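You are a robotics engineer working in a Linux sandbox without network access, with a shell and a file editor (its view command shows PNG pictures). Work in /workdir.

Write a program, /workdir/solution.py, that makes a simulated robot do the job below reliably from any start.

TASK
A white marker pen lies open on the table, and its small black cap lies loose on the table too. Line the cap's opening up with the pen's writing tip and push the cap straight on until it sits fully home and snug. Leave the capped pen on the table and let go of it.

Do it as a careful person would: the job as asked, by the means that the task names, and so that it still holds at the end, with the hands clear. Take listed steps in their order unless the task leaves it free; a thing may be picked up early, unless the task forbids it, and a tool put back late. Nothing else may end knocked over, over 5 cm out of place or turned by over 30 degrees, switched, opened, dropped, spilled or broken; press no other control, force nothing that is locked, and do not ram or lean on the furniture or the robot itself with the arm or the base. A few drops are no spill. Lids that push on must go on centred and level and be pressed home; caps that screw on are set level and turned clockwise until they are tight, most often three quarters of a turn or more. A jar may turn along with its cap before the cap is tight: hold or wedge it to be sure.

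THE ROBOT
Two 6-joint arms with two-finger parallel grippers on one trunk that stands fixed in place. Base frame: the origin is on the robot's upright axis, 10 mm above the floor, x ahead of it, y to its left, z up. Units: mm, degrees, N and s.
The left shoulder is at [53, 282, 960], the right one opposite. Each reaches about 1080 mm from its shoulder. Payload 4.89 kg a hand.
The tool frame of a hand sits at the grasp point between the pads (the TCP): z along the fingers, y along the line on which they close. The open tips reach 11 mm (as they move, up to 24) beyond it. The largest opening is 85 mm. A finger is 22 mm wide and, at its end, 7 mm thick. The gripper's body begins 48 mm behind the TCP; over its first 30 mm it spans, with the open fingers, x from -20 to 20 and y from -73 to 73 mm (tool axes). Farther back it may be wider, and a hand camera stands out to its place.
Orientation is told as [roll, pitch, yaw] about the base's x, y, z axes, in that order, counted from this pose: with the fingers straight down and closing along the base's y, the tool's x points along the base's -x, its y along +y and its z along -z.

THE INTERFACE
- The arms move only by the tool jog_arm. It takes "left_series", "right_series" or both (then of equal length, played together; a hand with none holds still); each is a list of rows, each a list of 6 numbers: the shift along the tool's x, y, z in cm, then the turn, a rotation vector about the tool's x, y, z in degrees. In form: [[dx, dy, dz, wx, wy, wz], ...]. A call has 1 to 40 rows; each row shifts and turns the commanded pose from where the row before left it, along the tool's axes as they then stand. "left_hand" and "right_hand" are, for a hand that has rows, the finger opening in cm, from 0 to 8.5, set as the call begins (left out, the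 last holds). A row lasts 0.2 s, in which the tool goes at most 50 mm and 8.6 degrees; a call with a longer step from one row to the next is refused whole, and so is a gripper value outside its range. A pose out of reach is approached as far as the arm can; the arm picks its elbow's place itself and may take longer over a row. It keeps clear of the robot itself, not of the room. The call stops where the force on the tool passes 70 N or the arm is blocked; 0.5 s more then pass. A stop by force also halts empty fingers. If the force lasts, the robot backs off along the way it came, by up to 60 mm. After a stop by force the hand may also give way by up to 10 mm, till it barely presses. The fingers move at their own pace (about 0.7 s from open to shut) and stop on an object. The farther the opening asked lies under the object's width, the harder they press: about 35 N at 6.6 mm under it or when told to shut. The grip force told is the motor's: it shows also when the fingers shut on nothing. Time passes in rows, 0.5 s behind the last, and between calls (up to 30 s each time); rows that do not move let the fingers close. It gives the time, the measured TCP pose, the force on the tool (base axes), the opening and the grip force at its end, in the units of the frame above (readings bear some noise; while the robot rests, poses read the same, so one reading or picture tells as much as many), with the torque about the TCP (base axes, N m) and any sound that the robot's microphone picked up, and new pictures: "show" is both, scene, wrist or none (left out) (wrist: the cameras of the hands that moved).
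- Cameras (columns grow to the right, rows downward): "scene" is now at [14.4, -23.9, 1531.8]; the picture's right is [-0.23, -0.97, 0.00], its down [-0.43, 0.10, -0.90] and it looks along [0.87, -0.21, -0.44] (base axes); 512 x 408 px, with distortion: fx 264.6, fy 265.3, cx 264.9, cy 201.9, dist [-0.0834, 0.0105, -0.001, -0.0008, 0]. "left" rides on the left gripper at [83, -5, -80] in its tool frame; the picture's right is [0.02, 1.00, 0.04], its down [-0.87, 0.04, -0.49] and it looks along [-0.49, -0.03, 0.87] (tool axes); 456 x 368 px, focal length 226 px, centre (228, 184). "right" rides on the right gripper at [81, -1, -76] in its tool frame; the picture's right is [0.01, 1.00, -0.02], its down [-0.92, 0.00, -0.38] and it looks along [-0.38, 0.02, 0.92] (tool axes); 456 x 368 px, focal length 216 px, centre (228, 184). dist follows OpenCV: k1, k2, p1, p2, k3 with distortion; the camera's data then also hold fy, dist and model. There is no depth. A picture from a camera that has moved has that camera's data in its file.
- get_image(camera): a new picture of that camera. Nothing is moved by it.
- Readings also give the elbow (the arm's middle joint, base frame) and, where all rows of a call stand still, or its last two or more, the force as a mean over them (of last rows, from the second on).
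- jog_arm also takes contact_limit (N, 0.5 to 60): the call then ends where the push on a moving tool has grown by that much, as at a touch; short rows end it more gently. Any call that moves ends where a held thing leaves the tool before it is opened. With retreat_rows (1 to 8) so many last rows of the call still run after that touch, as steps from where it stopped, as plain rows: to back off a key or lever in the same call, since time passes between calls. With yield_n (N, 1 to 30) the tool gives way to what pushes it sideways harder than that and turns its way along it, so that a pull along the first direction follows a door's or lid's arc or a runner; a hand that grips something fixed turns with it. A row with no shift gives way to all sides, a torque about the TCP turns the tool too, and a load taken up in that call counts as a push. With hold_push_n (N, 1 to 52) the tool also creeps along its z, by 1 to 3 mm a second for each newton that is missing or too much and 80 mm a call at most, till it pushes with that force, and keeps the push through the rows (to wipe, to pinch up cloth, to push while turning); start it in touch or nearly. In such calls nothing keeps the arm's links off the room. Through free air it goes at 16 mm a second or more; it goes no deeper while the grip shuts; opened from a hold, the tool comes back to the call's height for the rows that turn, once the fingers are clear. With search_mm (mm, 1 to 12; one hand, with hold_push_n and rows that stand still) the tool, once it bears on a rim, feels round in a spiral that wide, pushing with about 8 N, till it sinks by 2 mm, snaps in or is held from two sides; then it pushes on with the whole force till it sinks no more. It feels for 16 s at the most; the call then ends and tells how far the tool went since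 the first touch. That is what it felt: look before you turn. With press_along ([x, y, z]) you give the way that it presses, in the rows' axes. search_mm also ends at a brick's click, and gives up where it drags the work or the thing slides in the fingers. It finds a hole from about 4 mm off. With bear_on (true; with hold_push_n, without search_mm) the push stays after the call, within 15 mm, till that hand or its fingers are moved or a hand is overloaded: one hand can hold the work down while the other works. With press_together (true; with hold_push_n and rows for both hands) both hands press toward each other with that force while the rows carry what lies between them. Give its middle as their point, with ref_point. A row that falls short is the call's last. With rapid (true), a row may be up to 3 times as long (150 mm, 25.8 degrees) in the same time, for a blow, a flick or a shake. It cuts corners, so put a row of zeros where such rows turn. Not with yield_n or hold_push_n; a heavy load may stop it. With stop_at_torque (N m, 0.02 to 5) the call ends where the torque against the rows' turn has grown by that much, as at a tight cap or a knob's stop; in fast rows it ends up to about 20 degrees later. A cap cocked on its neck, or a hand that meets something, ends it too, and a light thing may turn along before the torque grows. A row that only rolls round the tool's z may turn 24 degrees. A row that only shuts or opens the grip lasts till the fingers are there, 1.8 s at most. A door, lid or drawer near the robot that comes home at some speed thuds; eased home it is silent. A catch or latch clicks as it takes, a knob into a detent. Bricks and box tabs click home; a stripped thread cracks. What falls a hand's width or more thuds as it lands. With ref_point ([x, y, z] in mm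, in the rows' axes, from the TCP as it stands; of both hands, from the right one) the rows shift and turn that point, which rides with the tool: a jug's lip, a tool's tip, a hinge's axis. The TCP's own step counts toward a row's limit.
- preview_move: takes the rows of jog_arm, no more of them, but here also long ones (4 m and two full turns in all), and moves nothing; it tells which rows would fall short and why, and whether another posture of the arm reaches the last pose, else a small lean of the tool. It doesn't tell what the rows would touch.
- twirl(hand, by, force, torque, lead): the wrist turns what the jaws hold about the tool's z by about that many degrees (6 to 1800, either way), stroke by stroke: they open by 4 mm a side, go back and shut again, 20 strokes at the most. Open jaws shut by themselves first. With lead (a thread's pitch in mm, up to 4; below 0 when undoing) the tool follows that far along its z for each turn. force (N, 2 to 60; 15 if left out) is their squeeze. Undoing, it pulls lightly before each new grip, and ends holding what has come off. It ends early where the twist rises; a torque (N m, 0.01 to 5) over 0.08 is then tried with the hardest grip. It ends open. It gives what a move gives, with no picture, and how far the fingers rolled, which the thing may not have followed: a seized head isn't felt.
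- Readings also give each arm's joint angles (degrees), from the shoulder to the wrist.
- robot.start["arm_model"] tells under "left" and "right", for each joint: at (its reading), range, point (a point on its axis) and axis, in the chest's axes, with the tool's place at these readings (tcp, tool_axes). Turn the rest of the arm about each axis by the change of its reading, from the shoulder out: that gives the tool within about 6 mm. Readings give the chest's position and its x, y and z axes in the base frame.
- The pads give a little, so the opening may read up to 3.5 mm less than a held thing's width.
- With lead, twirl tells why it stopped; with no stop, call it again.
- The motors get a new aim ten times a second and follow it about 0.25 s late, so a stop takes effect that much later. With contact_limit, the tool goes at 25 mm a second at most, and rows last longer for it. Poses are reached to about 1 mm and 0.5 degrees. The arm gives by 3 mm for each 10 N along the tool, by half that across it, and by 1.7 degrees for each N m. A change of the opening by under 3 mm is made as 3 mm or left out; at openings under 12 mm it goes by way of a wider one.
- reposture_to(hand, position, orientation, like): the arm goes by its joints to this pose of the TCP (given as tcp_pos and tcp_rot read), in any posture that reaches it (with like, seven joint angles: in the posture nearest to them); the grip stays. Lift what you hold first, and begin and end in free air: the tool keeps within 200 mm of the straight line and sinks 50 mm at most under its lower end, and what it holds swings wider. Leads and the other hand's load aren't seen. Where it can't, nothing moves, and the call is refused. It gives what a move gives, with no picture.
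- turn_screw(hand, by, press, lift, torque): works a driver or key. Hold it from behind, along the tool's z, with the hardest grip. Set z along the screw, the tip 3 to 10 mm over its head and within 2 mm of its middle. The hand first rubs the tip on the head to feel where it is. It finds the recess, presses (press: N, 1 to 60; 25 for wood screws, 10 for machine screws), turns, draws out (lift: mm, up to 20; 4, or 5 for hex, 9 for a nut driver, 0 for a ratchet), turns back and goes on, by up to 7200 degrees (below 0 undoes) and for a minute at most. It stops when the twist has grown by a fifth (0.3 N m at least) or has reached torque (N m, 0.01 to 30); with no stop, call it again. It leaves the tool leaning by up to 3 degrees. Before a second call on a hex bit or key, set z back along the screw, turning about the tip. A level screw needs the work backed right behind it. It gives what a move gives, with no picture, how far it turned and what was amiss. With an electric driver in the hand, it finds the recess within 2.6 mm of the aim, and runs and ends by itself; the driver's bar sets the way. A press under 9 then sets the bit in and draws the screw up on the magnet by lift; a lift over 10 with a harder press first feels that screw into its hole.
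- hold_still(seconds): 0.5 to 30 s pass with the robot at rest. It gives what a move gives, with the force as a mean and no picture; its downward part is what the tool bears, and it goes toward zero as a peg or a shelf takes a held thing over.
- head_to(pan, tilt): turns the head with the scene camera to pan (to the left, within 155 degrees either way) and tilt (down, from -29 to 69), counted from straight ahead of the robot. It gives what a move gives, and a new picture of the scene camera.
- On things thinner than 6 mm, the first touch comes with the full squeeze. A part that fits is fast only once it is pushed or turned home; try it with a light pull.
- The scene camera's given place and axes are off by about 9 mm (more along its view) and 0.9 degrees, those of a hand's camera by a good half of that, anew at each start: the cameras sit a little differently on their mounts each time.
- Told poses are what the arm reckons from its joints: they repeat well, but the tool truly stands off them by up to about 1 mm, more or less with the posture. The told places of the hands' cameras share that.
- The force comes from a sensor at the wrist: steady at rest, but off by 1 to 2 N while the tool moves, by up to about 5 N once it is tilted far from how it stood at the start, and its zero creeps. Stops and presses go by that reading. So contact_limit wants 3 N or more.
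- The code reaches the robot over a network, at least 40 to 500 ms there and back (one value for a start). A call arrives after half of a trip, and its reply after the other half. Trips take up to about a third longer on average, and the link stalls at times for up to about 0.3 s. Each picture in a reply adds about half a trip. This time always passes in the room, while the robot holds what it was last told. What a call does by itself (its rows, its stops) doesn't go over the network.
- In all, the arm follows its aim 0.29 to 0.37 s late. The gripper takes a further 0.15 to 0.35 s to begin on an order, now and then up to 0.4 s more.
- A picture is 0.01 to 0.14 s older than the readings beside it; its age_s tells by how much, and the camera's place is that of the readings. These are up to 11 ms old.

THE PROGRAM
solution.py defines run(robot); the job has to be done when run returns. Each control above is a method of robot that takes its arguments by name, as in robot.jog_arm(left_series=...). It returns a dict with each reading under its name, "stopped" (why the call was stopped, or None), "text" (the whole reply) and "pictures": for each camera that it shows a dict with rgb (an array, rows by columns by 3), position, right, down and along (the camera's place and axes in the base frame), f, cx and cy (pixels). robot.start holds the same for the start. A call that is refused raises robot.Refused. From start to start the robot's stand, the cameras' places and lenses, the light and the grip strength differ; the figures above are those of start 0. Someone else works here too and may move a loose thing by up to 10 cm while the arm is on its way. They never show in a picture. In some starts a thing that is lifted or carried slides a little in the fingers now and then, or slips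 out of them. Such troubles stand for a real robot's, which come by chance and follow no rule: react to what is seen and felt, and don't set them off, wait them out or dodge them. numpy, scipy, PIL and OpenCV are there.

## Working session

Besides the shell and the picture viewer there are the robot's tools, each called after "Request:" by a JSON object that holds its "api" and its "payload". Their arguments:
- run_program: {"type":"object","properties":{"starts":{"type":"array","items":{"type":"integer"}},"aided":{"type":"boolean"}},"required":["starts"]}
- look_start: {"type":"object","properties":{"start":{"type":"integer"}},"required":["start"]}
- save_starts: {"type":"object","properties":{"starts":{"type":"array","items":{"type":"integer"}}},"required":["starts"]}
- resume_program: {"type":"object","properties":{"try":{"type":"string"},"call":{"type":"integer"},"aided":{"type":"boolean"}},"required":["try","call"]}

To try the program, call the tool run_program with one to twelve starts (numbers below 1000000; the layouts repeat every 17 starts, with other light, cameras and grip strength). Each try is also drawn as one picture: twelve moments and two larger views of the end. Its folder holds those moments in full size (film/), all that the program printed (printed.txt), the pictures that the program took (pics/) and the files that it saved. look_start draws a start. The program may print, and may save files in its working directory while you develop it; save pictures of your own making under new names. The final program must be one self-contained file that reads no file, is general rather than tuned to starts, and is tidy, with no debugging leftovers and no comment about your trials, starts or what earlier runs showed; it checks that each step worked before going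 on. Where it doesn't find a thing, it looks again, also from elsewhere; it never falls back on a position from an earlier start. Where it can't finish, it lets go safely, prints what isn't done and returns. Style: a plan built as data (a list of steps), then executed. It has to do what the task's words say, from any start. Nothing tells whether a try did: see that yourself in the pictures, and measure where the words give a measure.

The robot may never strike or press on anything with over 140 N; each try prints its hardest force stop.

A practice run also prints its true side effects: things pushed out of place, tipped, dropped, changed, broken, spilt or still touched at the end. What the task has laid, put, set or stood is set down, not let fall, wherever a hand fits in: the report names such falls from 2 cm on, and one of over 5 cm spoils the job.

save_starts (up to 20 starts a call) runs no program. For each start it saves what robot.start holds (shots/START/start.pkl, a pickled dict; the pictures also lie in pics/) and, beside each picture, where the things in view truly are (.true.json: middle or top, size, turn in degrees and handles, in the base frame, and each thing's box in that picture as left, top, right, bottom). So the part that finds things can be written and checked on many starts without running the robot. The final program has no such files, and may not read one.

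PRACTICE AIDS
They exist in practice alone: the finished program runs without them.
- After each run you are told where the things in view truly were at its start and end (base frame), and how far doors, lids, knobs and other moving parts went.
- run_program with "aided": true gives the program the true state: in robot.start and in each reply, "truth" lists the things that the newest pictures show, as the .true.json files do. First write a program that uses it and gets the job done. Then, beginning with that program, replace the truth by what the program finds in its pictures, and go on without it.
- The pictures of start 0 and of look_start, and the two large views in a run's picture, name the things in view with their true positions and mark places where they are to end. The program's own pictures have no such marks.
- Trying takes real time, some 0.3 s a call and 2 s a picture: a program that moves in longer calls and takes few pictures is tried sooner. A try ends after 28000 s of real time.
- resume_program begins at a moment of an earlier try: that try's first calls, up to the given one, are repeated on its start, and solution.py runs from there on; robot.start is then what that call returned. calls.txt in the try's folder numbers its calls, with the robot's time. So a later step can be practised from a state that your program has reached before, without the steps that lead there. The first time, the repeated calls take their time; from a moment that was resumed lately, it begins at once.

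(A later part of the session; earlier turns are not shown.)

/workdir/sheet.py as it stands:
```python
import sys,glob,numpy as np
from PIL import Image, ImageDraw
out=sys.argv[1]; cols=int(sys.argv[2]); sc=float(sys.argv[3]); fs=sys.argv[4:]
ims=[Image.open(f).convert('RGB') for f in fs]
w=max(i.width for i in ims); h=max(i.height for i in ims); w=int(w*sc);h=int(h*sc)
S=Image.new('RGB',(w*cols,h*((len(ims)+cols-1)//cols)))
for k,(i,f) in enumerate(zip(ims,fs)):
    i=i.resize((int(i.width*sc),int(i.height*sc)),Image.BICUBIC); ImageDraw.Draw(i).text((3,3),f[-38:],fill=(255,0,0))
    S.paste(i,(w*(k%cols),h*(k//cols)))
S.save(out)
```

```bash
cd /workdir && sed -n 1,480p solution.py
```

```text
"""Put the cap on a marker pen.

Cap and barrel are equally thick, so their axes are level with each other when
both lie on the table. The right hand lays the cap down, the left hand lays the
pen in line with it, and the cap is pushed on along the table until it snaps.
The capped pen then goes back to where the pen lay.

Units are mm, degrees and N. A pose is [x, y, z, roll, pitch, yaw] of a TCP.
"""
from dataclasses import dataclass
from itertools import combinations, product
from typing import Callable

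import cv2
import numpy as np
from scipy.ndimage import map_coordinates
from scipy.optimize import least_squares
from scipy.spatial.transform import Rotation

# The marker's nominal shape.
RADIUS = 8.0
NECK_RADIUS = 5.0
BARREL_LENGTH = 95.0
TIP_LENGTH = 28.0
CAP_LENGTH = 40.0

# The robot. Finger measures are in the tool frame.
AHEAD, LEFT, UP = np.eye(3)
FINGERS_DOWN = np.diag([-1.0, 1.0, -1.0])
FINGER_HALF_WIDTH = 11.0
FINGER_REACH = 24.0
OPEN_FINGER_REACH = 11.0
SHUT, AJAR, FULLY_OPEN = 0.0, 38.0, 85.0
LEFT_SHOULDER = np.array([53.0, 282.0, 960.0])
MOST_ROWS = 40

# How the work is done. A negative pitch leans the fingers forward.
WORK_YAW = -90.0        # the tip points to the right while the cap goes on
RUN_UP = 40.0           # from the cap's opening to the tip, as they are laid out
PEN_HOLD = 58.0         # the pen is held this far behind its shoulder
PINCH_DEPTH = 6.8       # a lying thing's axis is this far over the finger tips
CARRY_HEIGHT = 14.0
LOOK_DISTANCE, LOOK_PITCH = 190.0, -12.0
CARRY_PITCH, PEN_PITCH, CAP_PITCH, UPRIGHT_PITCH = -24.0, -15.0, 22.0, -35.0
ATTEMPTS = 7


class Setback(Exception):
    """A step did not have the effect that it should have had."""


# ---------------------------------------------------------------- geometry

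def unit(vector):
    return vector / np.linalg.norm(vector, axis=-1, keepdims=True)


def heading(yaw):
    angle = np.radians(yaw)
    return np.stack([np.cos(angle), np.sin(angle), np.zeros_like(angle)], axis=-1)


def yaw_of(vector):
    return float(np.degrees(np.arctan2(vector[1], vector[0])))


def wrap(angle, period=360.0):
    return (angle + period / 2) % period - period / 2


def level_distance(a, b):
    return float(np.linalg.norm(a[:2] - b[:2]))


def tool_axes(angles):
    return Rotation.from_euler("xyz", angles, degrees=True).as_matrix() @ FINGERS_DOWN


def pose_at(point, yaw, pitch, tool_point=(0, 0, 0), roll=0.0):
    """The pose that puts a point of the tool frame on a point of the base frame."""
    angles = [roll, pitch, yaw]
    return np.r_[point - tool_axes(angles) @ tool_point, angles]


def shifted(pose, shift):
    return pose + np.r_[shift, 0, 0, 0]


def pinch_point(pitch, depth):
    """Middle of the level line across the pads, that far over their lowest corner."""
    lean = np.radians(abs(pitch))
    sin, cos = np.sin(lean), np.cos(lean)
    begin = -depth * sin / cos
    end = min(depth * cos / sin, begin + 2 * FINGER_HALF_WIDTH / cos)
    middle = (begin + end) / 2
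    x = FINGER_HALF_WIDTH - middle * cos - depth * sin
    return np.array([-np.sign(pitch) * x, 0.0, FINGER_REACH + middle * sin - depth * cos])


# ------------------------------------------------------------------ seeing

@dataclass
class Cap:
    """The cap's middle, and the yaw of its axis if it lies."""
    point: np.ndarray
    yaw: float
    upright: bool
    quality: float


@dataclass
class Pen:
    """The shoulder, where barrel and tip meet, and the yaw in which the tip points."""
    point: np.ndarray
    yaw: float
    capped: bool
    quality: float

    def ahead(self, distance):
        return self.point + np.multiply.outer(distance, heading(self.yaw))


class View:
    """A picture and its camera, which may sit off its told place to the right and down."""

    def __init__(self, picture, offset=(0.0, 0.0)):
        self.grey = np.asarray(picture["rgb"], np.float32).mean(axis=2) + 1.0
        self.axes = np.column_stack([picture[key] for key in ("right", "down", "along")])
        self.position = picture["position"] + self.axes[:, :2] @ offset
        self.focal = np.array([picture["f"], picture.get("fy", picture["f"])])
        self.centre = np.array([picture["cx"], picture["cy"]]) - 0.5
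        self.dist = np.array(picture.get("dist", np.zeros(5)), float)

    def project(self, points):
        local = (points - self.position) @ self.axes
        depth = np.maximum(local[..., 2], 1.0)
        x, y = local[..., 0] / depth, local[..., 1] / depth
        k1, k2, p1, p2, k3 = self.dist
        r2 = x * x + y * y
        gain = 1 + r2 * (k1 + r2 * (k2 + r2 * k3))
        bent = [x * gain + 2 * p1 * x * y + p2 * (r2 + 2 * x * x),
                y * gain + 2 * p2 * x * y + p1 * (r2 + 2 * y * y)]
        return np.stack(bent, axis=-1) * self.focal + self.centre

    def ray(self, pixel):
        bent = ((pixel - self.centre) / self.focal).reshape(1, 1, 2)
        straight = cv2.undistortPoints(bent, np.eye(3), self.dist).ravel()
        return unit(self.axes @ np.r_[straight, 1.0])

    def on_level(self, pixel, height):
        """Where a pixel's ray comes down to a height; far away if it never does."""
        ray = self.ray(pixel)
        return self.position + ray * (height - self.position[2]) / min(ray[2], -1e-3)

    def pixel_size(self, point):
        return max((point - self.position) @ self.axes[:, 2], 1.0) / self.focal[0]

    def shade(self, points):
        """Log brightness at which points show; NaN outside the picture."""
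        pixels = self.project(points)
        where = [pixels[..., 1], pixels[..., 0]]
        return np.log(map_coordinates(self.grey, where, order=1, cval=np.nan))


@dataclass
class Blob:
    middle: np.ndarray
    outline: np.ndarray
    area: float
    clutter: float


def dark_blobs(view):
    """Dark patches that are wholly surrounded by something brighter."""
    zoom, margin = 4, 6
    smooth = cv2.GaussianBlur(view.grey, (0, 0), 2)
    ground = cv2.morphologyEx(smooth, cv2.MORPH_CLOSE, np.ones((61, 61), np.uint8))
    ratio = view.grey / ground
    rows, columns = ratio.shape
    blobs = []
    for level in (0.3, 0.35, 0.4, 0.45, 0.5, 0.56, 0.63):
        _, labels, stats, middles = cv2.connectedComponentsWithStats(np.uint8(ratio < level))
        for label, (x, y, width, height, area) in enumerate(stats):
            x0, y0, x1, y1 = x - margin, y - margin, x + width + margin, y + height + margin
            if not 2 <= area <= 8000 or x0 < 0 or y0 < 0 or x1 > columns or y1 > rows:
                continue
            inside = np.uint8(labels[y0:y1, x0:x1] == label)
            away = cv2.distanceTransform(1 - inside, cv2.DIST_L2, 3)
            around = view.grey[y0:y1, x0:x1][(away > 2.5) & (away < margin)]
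            if np.median(around) < 55:
                continue
            patch = np.where(away < 1.5, ratio[y0:y1, x0:x1], 1.0)
            fine = cv2.resize(patch, None, fx=zoom, fy=zoom, interpolation=cv2.INTER_LINEAR)
            dark = np.argwhere(fine < level)[:, ::-1]
            if len(dark):
                hull = cv2.convexHull(np.ascontiguousarray(dark, np.int32))[:, 0]
                outline = (hull + 0.5) / zoom - 0.5 + (x0, y0)
                blobs.append(Blob(middles[label], outline, area, around.std() / around.mean()))
    return blobs


def blobs_near(view, height, near, within, areas):
    """Dark blobs close to a point and of a likely area (mm2), each with its place."""
    for blob in dark_blobs(view):
        point = view.on_level(blob.middle, height)
        area = blob.area * view.pixel_size(point) ** 2
        if level_distance(point, near) < within and areas[0] < area < areas[1]:
            yield blob, point


def bareness(shades):
    """The share of a thing's surroundings that looks like one plain surface."""
    seen = shades[np.isfinite(shades)]
    return np.sum(np.abs(seen - np.median(seen)) < 0.2) / shades.size if seen.size else 0.0


def cap_rims(middle, yaw, upright, scale):
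    """Points on both end circles of the cap."""
    axis, across = (UP, heading(yaw)) if upright else (heading(yaw), UP)
    circle = heading(np.arange(0.0, 360, 10))[:, :2] @ [across, np.cross(axis, across)]
    rims = [RADIUS * circle + end * CAP_LENGTH / 2 * axis for end in (-1, 1)]
    return middle + scale * np.vstack(rims)


def fit_cap(view, blob, table, upright):
    """Fit the cap's outline to a blob. A quality over 1 means that it fits."""
    height = table + (CAP_LENGTH / 2 if upright else RADIUS)
    guess = view.on_level(blob.middle, height)
    pixel = view.pixel_size(guess)
    directions = heading(np.arange(0.0, 360, 10))[:, :2].T
    seen = (blob.outline @ directions).max(axis=0)
    tolerance = 0.35 + 0.45 / pixel

    def misfit(values):
        x, y, yaw, growth, blur = values
        rims = view.project(cap_rims(np.array([x, y, height]), yaw, upright, 1 + growth))
        outline = ((rims @ directions).max(axis=0) + blur - seen) / tolerance
        return np.r_[outline / np.sqrt(len(seen)), growth / 0.25, blur / 2.0]

    guesses = [[guess[0], guess[1], yaw, 0, 0] for yaw in np.arange(-90.0, 90, 15)]
    first = min(guesses, key=lambda values: np.linalg.norm(misfit(values)))
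    fit = least_squares(misfit, first, x_scale=[1, 1, 3, 0.05, 1], max_nfev=20)
    point = np.array([fit.x[0], fit.x[1], height])
    return Cap(point, wrap(fit.x[2], 180), upright, 1 / np.linalg.norm(fit.fun))


def find_caps(view, table, near, within):
    blobs = blobs_near(view, table + 2 * RADIUS, near, within, (120, 1600))
    fits = [fit_cap(view, blob, table, upright) for blob, _ in blobs for upright in (True, False)]
    return [fit for fit in fits if fit.quality > 1]


def flank_shades(view, start, yaw, stations, offsets):
    """Shade across both outline edges of a barrel: [..., station, side, offset outward]."""
    axis = heading(yaw)[..., None, :]
    spine = start - stations[:, None] * axis
    across = unit(np.cross(view.position - spine, axis))
    reach = np.outer([1, -1], RADIUS + offsets)
    return view.shade(spine[..., None, None, :] + reach[..., None] * across[..., None, None, :])


def barrel_contrast(view, start, yaw, stations):
    """How much brighter a barrel is than the shadows along both of its sides."""
    step = max(1.6, 1.1 * view.pixel_size(start))
    shades = flank_shades(view, start, yaw, stations, np.array([-step, step]))
    drop = np.clip(np.nan_to_num(shades[..., 0] - shades[..., 1]), -0.15, 0.25).mean(axis=-2)
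    return 0.7 * drop.min(axis=-1) + 0.3 * drop.max(axis=-1)


def steepest_drop(shades, offsets, span):
    """Where along the last axis the shade falls most within a span, and by how much."""
    count = max(1, round(span / (offsets[1] - offsets[0])))
    drop = np.nan_to_num(shades[..., :-count] - shades[..., count:])
    most = drop.max(axis=-1, keepdims=True)
    weight = np.maximum(drop - 0.7 * most, 0) + 1e-9
    middles = (offsets[:-count] + offsets[count:]) / 2
    return (weight * middles).sum(axis=-1) / weight.sum(axis=-1), most[..., 0]


def centre_on_barrel(view, start, yaw, stations):
    """Move a line to the middle between the barrel's edges."""
    pixel = view.pixel_size(start)
    offsets = np.linspace(-1, 1, 41) * (3 + 1.5 * pixel)
    edges, _ = steepest_drop(flank_shades(view, start, yaw, stations, offsets), offsets, 2 * pixel)
    aside = heading(yaw + 90)
    slant = unit(np.cross(view.position - start, heading(yaw))) @ aside
    middles = (edges[:, 0] - edges[:, 1]) / 2 / slant
    shift, slope = least_squares(lambda line: line[0] - line[1] * stations - middles, [0.0, 0.0],
                                 loss="soft_l1", f_scale=0.2).x
    return start + shift * aside, yaw + np.degrees(np.arctan(slope))


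def fit_pen(view, dark_end):
    """Fit a barrel that runs away from a dark patch. A quality over 1 means that it fits."""
    stations = np.linspace(28, 92, 17)
    yaws = np.arange(-180.0, 180)
    yaw = yaws[np.argmax(barrel_contrast(view, dark_end, yaws, stations))]
    start, yaw = centre_on_barrel(view, dark_end, yaw, stations)

    axis, to_camera = heading(yaw), view.position - start
    facing = unit(to_camera - axis * (to_camera @ axis))
    ridge = start + facing * (NECK_RADIUS if to_camera @ axis > 0 else RADIUS)
    offsets = np.arange(-50, 8, 0.25)
    brightness = np.exp(view.shade(ridge + offsets[:, None] * axis))
    white = np.median(brightness[offsets < -38])
    shoulder, drop = steepest_drop(brightness, offsets, 3 * view.pixel_size(start))
    stations = np.linspace(6, BARREL_LENGTH - 10, 21)
    point, yaw = centre_on_barrel(view, start + shoulder * axis, yaw, stations)

    def darkness(distances, percentile):
        points = [point + along * heading(yaw) + aside * heading(yaw + 90)
                  for along, aside in product(distances, (-3, 0, 3))]
        return 1 - np.exp(np.percentile(view.shade(np.array(points)), percentile)) / white

    around = flank_shades(view, point, yaw, np.linspace(-50, 110, 17), np.array([14.0, 24.0]))
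    merits = [barrel_contrast(view, point, yaw, stations) / 0.06, drop / white / 0.2,
              darkness((10, 13, 16), 25) / 0.3, 2.5 * bareness(around) ** 3]
    capped = darkness((26, 30, 34), 60) > 0.5
    return Pen(point, wrap(yaw), bool(capped), float(np.nan_to_num(merits).min()))


def find_pens(view, table, near, within):
    blobs = blobs_near(view, table + RADIUS, near, within, (25, 1600))
    fits = [fit_pen(view, point) for _, point in blobs]
    return [fit for fit in fits if fit.quality > 1]


def best_of(fits):
    return max(fits, key=lambda fit: fit.quality, default=None)


def agreed_on(fits_by_view):
    """The best of those fits that another view has at about the same place."""
    return best_of(min(pair, key=lambda fit: fit.quality)
                   for first, second in combinations(fits_by_view, 2)
                   for pair in product(first, second)
                   if level_distance(pair[0].point, pair[1].point) < 90)


def find_cap_in_space(views):
    """The cap as two cameras agree on it, and the table's height that follows from it."""
    def lone_blobs(view):
        return [(view, blob, view.ray(blob.middle)) for blob in dark_blobs(view)
                if blob.clutter < 0.12 and blob.area >= 10]

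    best = None
    for first, second in combinations([lone_blobs(view) for view in views], 2):
        for (view_a, blob_a, ray_a), (view_b, blob_b, ray_b) in product(first, second):
            baseline = view_b.position - view_a.position
            ranges = np.linalg.lstsq(np.column_stack([ray_a, -ray_b]), baseline, rcond=None)[0]
            on_a, on_b = view_a.position + ranges[0] * ray_a, view_b.position + ranges[1] * ray_b
            if ranges.min() < 100 or np.linalg.norm(on_a - on_b) > 0.03 * ranges.sum():
                continue
            if ray_a @ ray_b > np.cos(np.radians(20)):
                continue
            for upright in (True, False):
                table = (on_a[2] + on_b[2]) / 2 - (CAP_LENGTH / 2 if upright else RADIUS)
                cap = min(fit_cap(view_a, blob_a, table, upright),
                          fit_cap(view_b, blob_b, table, upright), key=lambda fit: fit.quality)
                if cap.quality > (best[0].quality if best else 1):
                    best = cap, table
        if best:
            break
    return best


def end_shade(view, cap, yaw):
    """The shade of the darkest part of the cap's end that faces a yaw."""
    face = np.array(list(product(np.linspace(-RADIUS, RADIUS, 17), repeat=2)))
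    points = cap.point + heading(yaw) * CAP_LENGTH / 2 + face @ [heading(yaw + 90), UP]
    return np.percentile(view.shade(points), 8)


# ------------------------------------------------------------------ moving

def rows_between(start, goal, stride):
    """Rows for jog_arm that lead from one pose to another."""
    change = goal - start
    count = max(1.0, np.linalg.norm(change[:3]) / stride, np.linalg.norm(change[3:]) / 7.0)
    poses = np.linspace(start, goal, int(np.ceil(count)) + 1)
    rows = []
    for before, after in zip(poses, poses[1:]):
        axes = tool_axes(before[3:])
        turn = Rotation.from_matrix(axes.T @ tool_axes(after[3:])).as_rotvec(degrees=True)
        rows.append(np.r_[(after - before)[:3] @ axes / 10, turn].tolist())
    return rows


class Hand:
    """One arm with its gripper and camera. Both hands share the readings and the sounds."""

    def __init__(self, robot, name, readings, sounds):
        self.robot, self.name, self.readings, self.sounds = robot, name, readings, sounds
        self.side = 1 if name == "left" else -1
        self.shoulder = LEFT_SHOULDER * (1, self.side, 1)
        self.rest_height = self.pose[2]
        self.holding = False
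        picture, axes = readings["pictures"][name], tool_axes(self.pose[3:])
        self.lens = (picture["position"] - self.pose[:3]) @ axes
        self.gaze = picture["along"] @ axes
        self.camera_offset = np.zeros(2)
        self.calibrated = False

    @property
    def pose(self):
        return np.r_[self.readings[f"{self.name}_tcp_pos"], self.readings[f"{self.name}_tcp_rot"]]

    @property
    def force(self):
        return np.array(self.readings[f"{self.name}_force"])

    @property
    def grip_force(self):
        return self.readings[f"{self.name}_grasp_force"]

    @property
    def pinch(self):
        """The point on a lying thing's axis that is between the pads."""
        pose = self.pose
        return pose[:3] + tool_axes(pose[3:]) @ pinch_point(pose[4], PINCH_DEPTH)

    def outward(self, point):
        return yaw_of(point - self.shoulder)

    def jog(self, goal, stride=40.0, opening=None, **options):
        """Go toward a pose and come to rest. Tells why the hand stopped short, if it did."""
        rows = rows_between(self.pose, goal, stride) + 2 * [[0.0] * 6]
        if opening is not None:
            options[f"{self.name}_hand"] = opening / 10
        for first in range(0, len(rows), MOST_ROWS):
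            series = {f"{self.name}_series": rows[first:first + MOST_ROWS]}
            reply = self.robot.jog_arm(**series, **options)
            self.readings.update(reply)
            self.sounds.extend(line for line in reply["text"].splitlines() if "heard" in line)
            if reply["stopped"]:
                return reply["stopped"]
        return None

    def move(self, goal, stride=40.0, opening=None):
        """Go to a pose through free air and make sure to be there."""
        stopped = self.jog(goal, stride, opening)
        if not stopped and np.abs(self.pose - goal).max() > 0.6:
            stopped = self.jog(goal, stride)
        if stopped or np.abs(self.pose - goal).max() > 3:
            raise Setback(f"the {self.name} hand did not arrive ({stopped or 'out of reach'})")

    def nudge(self, shift, stride=4.0, **options):
        return self.jog(shifted(self.pose, shift), stride, **options)

    def touch_down(self, distance, stride=1.2):
        """Sink until two light touches agree. Tells whether anything is there."""
        lowest = self.pose[2] - distance
        for touches in range(6):
            before = self.pose[2]
            if not self.nudge((lowest - before) * UP, stride, contact_limit=3.5):
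                return False
            if touches and abs(self.pose[2] - before) < 1.5:
                return True
        return False

    def set_opening(self, opening):
        self.jog(self.pose, opening=opening)

    def check_hold(self):
        if not 1.4 * RADIUS < self.readings[f"{self.name}_finger_gap"] < 2.4 * RADIUS:
            raise Setback(f"the {self.name} hand has no proper hold")

    def grip(self):
        self.holding = True
        self.set_opening(SHUT)
        self.check_hold()

    def release(self):
        """Open a little at first, so that the fingers keep the thing from rolling off."""
        self.set_opening(2 * RADIUS + 5)
        self.set_opening(AJAR)
        self.holding = False

    def lower_to_table(self, pose):
        """Come down on a pose at which the hand or its load all but touches the table."""
```

```bash
cd /workdir && sed -n 480,960p solution.py
```

```text
        """Come down on a pose at which the hand or its load all but touches the table."""
        self.jog(shifted(pose, 5 * UP), stride=3.0, contact_limit=5.0)
        if not self.touch_down(self.pose[2] - pose[2] + 14):
            raise Setback(f"the {self.name} hand did not meet the table")

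    def grasp_lying(self, point, yaw, pitch):
        """Take hold of something that lies on the table, as deep as the table allows."""
        pose = pose_at(point, yaw, pitch, pinch_point(pitch, PINCH_DEPTH))
        self.move(shifted(pose, 26 * UP), opening=AJAR)
        self.lower_to_table(pose)
        if self.pose[2] > pose[2] + 3:
            raise Setback(f"something is under the {self.name} hand's fingers")
        self.nudge(2 * UP)
        self.grip()

    def carry_to(self, pose):
        """Take what is held just over the table to a pose, set it down there and let go."""
        self.move(shifted(self.pose, CARRY_HEIGHT * UP), stride=7.0)
        self.check_hold()
        self.move(shifted(pose, CARRY_HEIGHT * UP), stride=20.0)
        self.check_hold()
        self.lower_to_table(pose)
        self.nudge(0.7 * UP)
        self.release()
        self.nudge(45 * UP, stride=15.0)

    def view(self):
        picture = self.robot.get_image(camera=self.name)["pictures"][self.name]
        return View(picture, self.camera_offset)

    def look_at(self, point, yaw, pitch, distance=LOOK_DISTANCE):
        self.jog(pose_at(point, yaw, pitch, self.lens + distance * self.gaze), opening=FULLY_OPEN)
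        return self.view()

    def stand_back(self, x=640.0, y=270.0, inward=20.0):
        """Go out of the other hand's way, to a place from which the camera sees the table."""
        pose = np.array([x, self.side * y, self.rest_height, 0.0, -28.0, -self.side * inward])
        self.jog(pose, opening=FULLY_OPEN)

    def locate(self, see, near):
        """Get a thing squarely into view from close by, trying other sides and distances."""
        for turn, distance in ((0, LOOK_DISTANCE), (0, 320.0), (-45, 270.0), (45, 270.0)):
            aim = near
            for _ in range(4):
                view = self.look_at(aim, self.outward(aim) + turn, LOOK_PITCH, distance)
                thing = see(view, near, 200)
                if thing is None:
                    break
                if distance == LOOK_DISTANCE and np.linalg.norm(thing.point - aim) < 25:
                    return thing
                aim, distance = thing.point, LOOK_DISTANCE
        raise Setback(f"the {self.name} camera does not find it")

    def calibrate(self, see, point):
        """Find the camera offset at which views of a thing from several sides agree."""
        equations, values = [], []
        for turn, pitch in ((0, LOOK_PITCH), (-55, -20.0), (55, -20.0), (0, LOOK_PITCH)):
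            view = self.look_at(point, self.outward(point) + turn, pitch)
            thing = see(view, point, 60)
            if thing:
                across = view.axes[:2, :2].T
                equations.append(np.hstack([across, -np.eye(2)]))
                values.append(across @ thing.point[:2])
        if len(values) < 3:
            raise Setback(f"the {self.name} camera lost sight of it")
        equations, values = np.vstack(equations), np.hstack(values)
        solution = np.linalg.lstsq(equations, values, rcond=None)[0]
        if np.abs(equations @ solution - values).max() > 2.0:
            raise Setback(f"the {self.name} camera's views disagree")
        self.camera_offset = self.camera_offset + solution[2:]
        self.calibrated = True


# --------------------------------------------------------------- the steps

def free_spot(wish, taken, clearance):
    """The point nearest to a wish, in easy reach of both hands, that is clear of some points."""
    def cost(spot):
        room = min(level_distance(spot, point) for point in taken)
        return level_distance(spot, wish) + 100 * max(0.0, clearance - room)

    grid = product(np.arange(740.0, 781, 10), np.arange(-170.0, -29, 10), [wish[2]])
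    return min(map(np.array, grid), key=cost)


class Job:
    """What is known about table, pen and cap, and the actions that the plan is made of."""

    def __init__(self, robot):
        self.robot = robot
        self.sounds = []
        readings = dict(robot.start)
        self.left = Hand(robot, "left", readings, self.sounds)
        self.right = Hand(robot, "right", readings, self.sounds)
        self.table = None
        self.table_felt = False
        self.pen = self.cap = self.pen_home = None
        self.cap_fast = False

    def see_cap(self, view, near, within):
        return best_of(find_caps(view, self.table, near, within))

    def see_pen(self, view, near, within):
        return best_of(find_pens(view, self.table, near, within))

    def pen_spine(self):
        return list(self.pen.ahead(np.linspace(-BARREL_LENGTH, TIP_LENGTH, 12)))

    def survey(self):
        """Find pen and cap roughly, from other places too if they don't show at first."""
        stations = [((640, 270, 20), 0), ((700, 200, 10), 15), ((560, 330, 35), -15),
                    ((700, 330, -15), 0)]
        views = []
        for stance, pan in stations:
            for hand in (self.left, self.right):
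                hand.stand_back(*stance)
                views.append(hand.view())
            views.append(View(self.robot.head_to(pan=pan, tilt=40)["pictures"]["scene"]))
            if not self.table_felt:
                self.cap, self.table = find_cap_in_space(views) or (None, None)
                if self.cap is None:
                    continue
            pen, cap = (agreed_on([find(view, self.table, self.cap.point, 500) for view in views])
                        for find in (find_pens, find_caps))
            if pen and (cap or pen.capped):
                self.pen, self.cap = pen, cap or self.cap
                return
        raise Setback("pen and cap are not both to be seen")

    def feel_table(self):
        midway = (self.cap.point + self.pen.point) / 2
        spot = free_spot(midway, [self.cap.point] + self.pen_spine(), 75)
        spot[2] = self.table + 45
        corner = (FINGER_HALF_WIDTH, 0.0, FINGER_REACH)
        self.right.jog(pose_at(spot, 0.0, PEN_PITCH, corner), 5.0, SHUT, contact_limit=8.0)
        if not self.right.touch_down(self.right.pose[2] - self.table + 40, stride=2.0):
            raise Setback("there is no table where it seemed to be")
        self.table = self.right.pose[2] + (tool_axes(self.right.pose[3:]) @ corner)[2]
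        self.table_felt = True
        self.pen.point[2] = self.cap.point[2] = self.table + RADIUS
        self.right.nudge(70 * UP, stride=25.0)
        self.right.stand_back()

    def examine_pen(self):
        self.pen = self.left.locate(self.see_pen, self.pen.point)
        if not self.left.calibrated:
            self.left.calibrate(self.see_pen, self.pen.point)
        self.cap_fast = self.cap_fast and self.pen.capped
        self.left.stand_back()

    def examine_cap(self):
        self.cap = self.right.locate(self.see_cap, self.cap.point)
        if not self.right.calibrated:
            self.right.calibrate(self.see_cap, self.cap.point)
            self.cap = self.right.locate(self.see_cap, self.cap.point)

    def carry_cap(self, spot, turn):
        """Lay the cap crosswise on a spot: tipped over if it stands, else turned by an angle."""
        hand = self.right
        if self.cap.upright:
            pinch = pinch_point(UPRIGHT_PITCH + 90, 11.5)
            pose = pose_at(self.cap.point + 4 * UP, 0.0, UPRIGHT_PITCH, pinch)
            hand.move(shifted(pose, 45 * UP), opening=AJAR + 8)
            if hand.jog(pose, stride=5.0, contact_limit=6.0):
                raise Setback("something is in the way beside the cap")
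            hand.grip()
            hand.carry_to(pose_at(spot + 4 * UP, WORK_YAW, UPRIGHT_PITCH + 90, pinch))
        else:
            yaw = wrap(self.cap.yaw + turn / 2, 180) - turn / 2
            hand.grasp_lying(self.cap.point, yaw, PEN_PITCH)
            hand.carry_to(pose_at(spot, yaw + turn, PEN_PITCH, pinch_point(PEN_PITCH, PINCH_DEPTH)))
        self.cap = hand.locate(self.see_cap, spot)
        if not self.cap_lies_at(spot):
            raise Setback("the cap did not stay where it was laid")

    def cap_lies_at(self, spot):
        return (not self.cap.upright and level_distance(self.cap.point, spot) < 30
                and abs(wrap(self.cap.yaw - WORK_YAW, 180)) < 15)

    def lay_cap(self):
        spot = free_spot(self.cap.point, self.pen_spine(), 55)
        spot[2] = self.table + RADIUS
        if not self.cap_lies_at(spot):
            self.carry_cap(spot, wrap(WORK_YAW - self.cap.yaw, 180))

    def opening_faces_left(self):
        """Look at both ends of the lying cap: the hole is much darker than the closed end."""
        shades = []
        for yaw in (WORK_YAW, -WORK_YAW):
            yaw += wrap(self.cap.yaw - yaw, 180)
            view = self.right.look_at(self.cap.point, yaw, UPRIGHT_PITCH, 160.0)
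            shades.append(end_shade(view, self.cap, yaw + 180))
        if not abs(shades[0] - shades[1]) > 0.25:
            raise Setback("both ends of the cap look alike")
        return shades[0] < shades[1]

    def turn_opening_left(self):
        if not self.opening_faces_left():
            self.carry_cap(self.cap.point, 180.0)
            if not self.opening_faces_left():
                raise Setback("the cap's opening still faces away")
        self.right.stand_back()

    def pen_lies_at(self, point, yaw):
        return level_distance(self.pen.point, point) < 20 and abs(wrap(self.pen.yaw - yaw)) < 8

    def carry_pen(self, point, yaw):
        hand = self.left
        self.pen = hand.locate(self.see_pen, self.pen.point)
        if self.pen_lies_at(point, yaw):
            return
        ends = [(self.pen.point, self.pen.yaw), (point, yaw)]
        flip = min((0, 180), key=lambda turn: max(abs(wrap(angle + turn - hand.outward(place)))
                                                  for place, angle in ends))
        far = max(level_distance(place, hand.shoulder) for place, _ in ends) > 970
        hold = 78.0 if far else 42.0
        hand.grasp_lying(self.pen.ahead(-hold), wrap(self.pen.yaw + flip), CARRY_PITCH)
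        self.pen_home = self.pen_home or self.pen
        pinch = pinch_point(CARRY_PITCH, PINCH_DEPTH)
        hand.carry_to(pose_at(point - hold * heading(yaw), wrap(yaw + flip), CARRY_PITCH, pinch))
        self.pen = hand.locate(self.see_pen, point)
        if not self.pen_lies_at(point, yaw):
            raise Setback("the pen did not stay where it was laid")

    def lay_pen(self):
        """Lay the pen before the cap's opening; if the cap is on, in reach of both hands."""
        if self.pen.capped:
            point = np.clip(self.pen.point, (735, -100, 0), (815, 70, np.inf))
        else:
            point = self.cap.point - (CAP_LENGTH / 2 + RUN_UP + TIP_LENGTH) * heading(WORK_YAW)
        self.carry_pen(point, WORK_YAW)

    def hold_pen(self):
        """The pads centre the barrel, so from here on the hand tells where its axis is."""
        self.left.grasp_lying(self.pen.ahead(-PEN_HOLD), self.pen.yaw, PEN_PITCH)
        self.pen.yaw = self.left.pose[5]
        self.pen.point = self.left.pinch + PEN_HOLD * heading(self.pen.yaw)

    def cap_before_pen(self):
        """Look once more for the cap where it was laid."""
        for yaw, pitch in ((WORK_YAW, CAP_PITCH), (0.0, LOOK_PITCH), (45.0, LOOK_PITCH)):
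            cap = self.see_cap(self.right.look_at(self.cap.point, yaw, pitch), self.cap.point, 20)
            if cap and not cap.upright and abs(wrap(cap.yaw - WORK_YAW, 180)) < 20:
                return cap.point, WORK_YAW + wrap(cap.yaw - WORK_YAW, 180)
        raise Setback("the cap is no longer in front of the pen")

    def hold_cap(self):
        if self.pen.capped:
            point, yaw = self.pen.ahead(CAP_LENGTH / 2 + 2), self.pen.yaw
        else:
            point, yaw = self.cap_before_pen()
        self.right.grasp_lying(np.r_[point[:2], self.table + RADIUS], yaw, CAP_PITCH)

    def way_to_go(self):
        """How far the held cap's opening is from the held pen's shoulder."""
        between = (self.right.pinch - self.left.pinch) @ heading(self.pen.yaw)
        return between - PEN_HOLD - CAP_LENGTH / 2

    def line_up(self):
        aside = heading(self.pen.yaw + 90)
        for _ in range(4):
            miss = (self.left.pinch - self.right.pinch) @ aside
            if abs(miss) < 0.4 and abs(self.right.pose[5] - self.pen.yaw) < 0.5:
                break
            pitch = self.right.pose[4]
            self.right.jog(pose_at(self.right.pinch + miss * aside, self.pen.yaw, pitch,
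                                   pinch_point(pitch, PINCH_DEPTH)), stride=4.0)
        self.right.check_hold()
        if abs((self.left.pinch - self.right.pinch) @ aside) > 1.5:
            raise Setback("the cap does not get in line with the pen")

    def slide_on(self):
        self.sounds.clear()
        for force in (5.0, 7.0, 9.0):
            way = (self.way_to_go() + 18) * -heading(self.pen.yaw)
            touched = self.right.nudge(way, stride=2.5, contact_limit=force)
            if not touched or self.way_to_go() < 3.5:
                break
        self.left.check_hold()
        self.right.check_hold()
        missing = self.way_to_go()
        if abs(missing) > 6:
            self.right.nudge((TIP_LENGTH + RUN_UP - missing) * heading(self.pen.yaw))
            raise Setback(f"the cap stopped {missing:.0f} mm from the pen's shoulder")

    def squeeze(self, most_force, most_slip):
        """Push the hands toward each other until the cap snaps home, then ease off again."""
        axis = heading(self.pen.yaw)

        def spacing():
            return (self.right.pose - self.left.pose)[:3] @ axis

        def close_in(distance):
            return self.left.nudge(distance * axis) or self.right.nudge(-distance * axis)

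        at_first, advance, stopped = spacing(), 0.0, None
        while not (stopped or self.snap_heard() or advance > 40
                   or self.right.force @ axis > most_force or at_first - spacing() > most_slip):
            stopped = close_in(1.2)
            advance += 1.2
        self.cap_fast = self.snap_heard()
        strain = advance - (at_first - spacing()) / 2
        for _ in range(3):
            if self.right.force @ axis > 3:
                close_in(-strain / 3)

    def snap_heard(self):
        return any("snap" in sound for sound in self.sounds)

    def press_home(self):
        """Press as hard as the pads can without slipping."""
        grip = min(self.left.grip_force, self.right.grip_force)
        self.squeeze(most_force=np.clip(0.8 * grip, 28, 52), most_slip=4.5)

    def tug_at_cap(self):
        """A cap that is found on the pen is home already if it stands a light pull."""
        axis, before = heading(self.pen.yaw), self.way_to_go()
        self.right.nudge(9 * axis, stride=2.0)
        self.cap_fast = self.right.force @ axis < -5 and self.way_to_go() < before + 1.5
        if self.cap_fast:
            self.right.nudge(-9 * axis, stride=2.0)

    def release_both(self):
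        for hand in (self.right, self.left):
            hand.release()
        for hand in (self.right, self.left):
            hand.nudge(50 * UP + 15 * hand.side * LEFT, stride=15.0)
        self.right.stand_back()

    def press_from_ends(self):
        """Where the cap is too stiff for the pads' friction, push on both ends instead.

        One open finger of the left hand backs the pen's rear end while the other
        keeps the barrel down; the shut right hand pushes on the cap's closed end.
        """
        self.pen = self.left.locate(self.see_pen, self.pen.point)
        if not self.pen.capped or abs(wrap(self.pen.yaw - WORK_YAW)) > 25:
            raise Setback("pen and cap no longer lie as they did")
        axis = heading(self.pen.yaw)
        chock = pose_at(self.pen.ahead(-BARREL_LENGTH - 7) - 3 * UP, self.pen.yaw + 90, 0.0,
                        (0.0, FULLY_OPEN / 2, OPEN_FINGER_REACH), roll=-7.5)
        fist = pose_at(self.pen.ahead(CAP_LENGTH + 14), wrap(self.pen.yaw + 180), PEN_PITCH,
                       (-FINGER_HALF_WIDTH, 0.0, FINGER_REACH))
        self.left.move(shifted(chock, 25 * UP), opening=FULLY_OPEN)
        self.left.lower_to_table(chock)
        self.left.nudge(1.5 * UP)
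        self.left.nudge(10 * axis, stride=2.0)
        self.left.nudge(-4.5 * UP)
        self.right.move(shifted(fist, 35 * UP), opening=SHUT)
        self.right.move(fist, stride=8.0)
        if self.right.nudge(-35 * axis, stride=1.5, contact_limit=5.0):
            self.squeeze(most_force=58.0, most_slip=8.0)
        self.right.nudge(20 * axis)
        self.left.nudge(5 * UP - 3 * axis)
        for hand in (self.right, self.left):
            hand.nudge(50 * UP, stride=15.0)
        self.right.stand_back()
        if not self.cap_fast:
            raise Setback("the cap has not snapped home")

    def put_pen_back(self):
        home = self.pen_home or self.pen
        self.carry_pen(home.point, home.yaw)
        if not self.pen.capped:
            raise Setback("the cap does not show on the pen")

    def clear_hands(self):
        """Set down whatever is held, let go of it and take both hands away."""
        for hand in (self.right, self.left):
            if hand.holding:
                hand.touch_down(50)
                hand.release()
        for hand in (self.right, self.left):
            if self.table is not None and hand.pose[2] < self.table + 90:
                hand.nudge((self.table + 90 - hand.pose[2]) * UP, stride=15.0)
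            hand.stand_back()


# ---------------------------------------------------------------- the plan

@dataclass
class Step:
    name: str
    action: Callable
    needed: Callable = lambda job: True


def cap_off(job):
    return not job.pen.capped


def cap_loose(job):
    return not job.cap_fast


def cap_in_doubt(job):
    return job.pen.capped and not job.cap_fast


PLAN = [
    Step("find the pen and the cap", Job.survey),
    Step("feel the table's height", Job.feel_table, lambda job: not job.table_felt),
    Step("look closely at the pen", Job.examine_pen),
    Step("look closely at the cap", Job.examine_cap, cap_off),
    Step("lay the cap on its side", Job.lay_cap, cap_off),
    Step("turn the cap's opening to the left", Job.turn_opening_left, cap_off),
    Step("lay the pen with its tip to the opening", Job.lay_pen, cap_loose),
    Step("hold the pen", Job.hold_pen, cap_loose),
    Step("take hold of the cap", Job.hold_cap, cap_loose),
    Step("line the opening up with the tip", Job.line_up, cap_loose),
    Step("try whether the cap is fast", Job.tug_at_cap, cap_in_doubt),
    Step("slide the cap over the tip", Job.slide_on, cap_loose),
    Step("press the cap home", Job.press_home, cap_loose),
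    Step("let go of pen and cap", Job.release_both, lambda job: job.left.holding),
    Step("press the cap home from both ends", Job.press_from_ends, cap_loose),
    Step("put the capped pen back in its place", Job.put_pen_back),
    Step("take the hands away", Job.clear_hands),
]


def execute(plan, job):
    """Go through the plan. Returns the steps that are left when one of them fails."""
    for index, step in enumerate(plan):
        try:
            if step.needed(job):
                step.action(job)
        except (Setback, job.robot.Refused) as trouble:
            print(f"Could not {step.name}: {trouble}.")
            job.clear_hands()
            return plan[index:]
    return []


def run(robot):
    job = Job(robot)
    for _ in range(ATTEMPTS):
        left_over = execute(PLAN, job)
        if not left_over:
            print("Done: the cap is home and the pen lies on the table.")
            return
    print("Not done:", "; ".join(step.name for step in left_over[:-1]))
```

```bash
cd /workdir && python sheet.py /tmp/ends.png 2 2 runs/014_start2003/pics/161_left.png runs/014_start2008/pics/163_left.png runs/014_start2003/pics/141_left.png runs/014_start2008/pics/141_left.png; cat crop.py; cat t5.py
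```

```text
import sys,numpy as np
from PIL import Image, ImageDraw
# crop.py out cols size file:x,y,r[:gain] ...
out=sys.argv[1]; cols=int(sys.argv[2]); n=int(sys.argv[3]); it=sys.argv[4:]
S=Image.new('RGB',(n*cols,n*((len(it)+cols-1)//cols)))
for k,s in enumerate(it):
    p=s.split(':'); x,y,r=map(int,p[1].split(',')); g=float(p[2]) if len(p)>2 else 1
    a=np.array(Image.open(p[0]).convert('RGB').crop((x-r,y-r,x+r,y+r)).resize((n,n),Image.BICUBIC))/255.
    i=Image.fromarray((a**(1/g)*255).astype('uint8')); ImageDraw.Draw(i).text((3,3),p[0][-38:],fill=(255,0,0))
    S.paste(i,(n*(k%cols),n*(k//cols)))
S.save(out)
import pickle,glob,sys
from multiprocessing import Pool
import vis
from vis import *
from lib1 import truth
def one(d):
    L=pickle.load(open(d+'/log.pkl','rb')); tz=truth(L[0])['marker cap']['centre'][2]-20; R=[]
    for i,o in enumerate(L):
        if o['call'] not in('get_image','head_to'): continue
        (k,p),=o['pictures'].items(); v=View(p,o['offs'].get(k,(0,0))); T=truth(o)
        if len(T)<2: continue
        c=np.array(T['marker cap']['centre']); pc=np.array(T['marker pen']['centre']); capped=np.linalg.norm(c-pc)<62
        tag=o['tag']
        if tag=='turn_opening_left':
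            yaw=90 if v.position[1]>c[1] else -90
            R.append((d,i,tag,'end',yaw,end_shade(v,Cap(c,0,0,1),yaw))); continue
        if k!='right' or tag=='survey':
            F=[fit_pen(v,pt) for _,pt in blobs_near(v,tz+8,pc,500 if tag=='survey' else 230,(25,1600))]
            ok=[f for f in F if level_distance(f.ahead(-33.5),pc)<(35 if tag=='survey' else 16) and (heading(f.yaw)@[1,-1,0])>0]; bad=[f for f in F if not any(f is g for g in ok)]
            a,b=best_of(ok),best_of(bad)
            R.append((d,i,tag+k[0],'pen',a.quality if a else 0,b.quality if b else 0,a and a.capped!=capped,a and (a.ahead(-33.5)-pc)[:2],bool(o['offs']['left'].any())))
        if (k!='left' or tag=='survey'):
            F=[fit_cap(v,b,tz,u) for b,_ in blobs_near(v,tz+16,c,500 if tag=='survey' else 230,(120,1600)) for u in(0,1)]
            ok=[f for f in F if level_distance(f.point,c)<(40 if tag=='survey' else 18)]; bad=[f for f in F if not any(f is g for g in ok)]
            a,b=best_of(ok),best_of(bad)
            R.append((d,i,tag+k[0],'cap',a.quality if a else 0,b.quality if b else 0,a and bool(a.upright)!=(c[2]>tz+14),a and (a.point-c)[:2],bool(o['offs']['right'].any())))
    return R
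if __name__=='__main__':
    R=sum(Pool(6).map(one,sorted(sum((glob.glob(g) for g in sys.argv[1:]),[]))),[])
    np.set_printoptions(precision=1,suppress=True,linewidth=200)
    E=[r for r in R if r[3]=='end']; print('end diff',np.array([a[5]-b[5] for a,b in zip(E[::2],E[1::2])]))
    for key in sorted({(r[3],r[2]) for r in R if r[3]!='end'}):
        S=[r for r in R if (r[3],r[2])==key]; q=np.array([r[4] for r in S]); b=np.array([r[5] for r in S])
        e=[np.linalg.norm(r[7]) for r in S if r[8] and r[4]>1]
        print(key,len(S),'q low',np.sort(q)[:5],'med %.1f'%np.median(q),'false',np.sort(b)[-3:],'flagwrong',sum(bool(r[6]) for r in S if r[4]>1),'err',np.sort(e)[-3:],[(r[0][5:],r[1]) for r in sorted(S,key=lambda r:r[4])[:2]])
```

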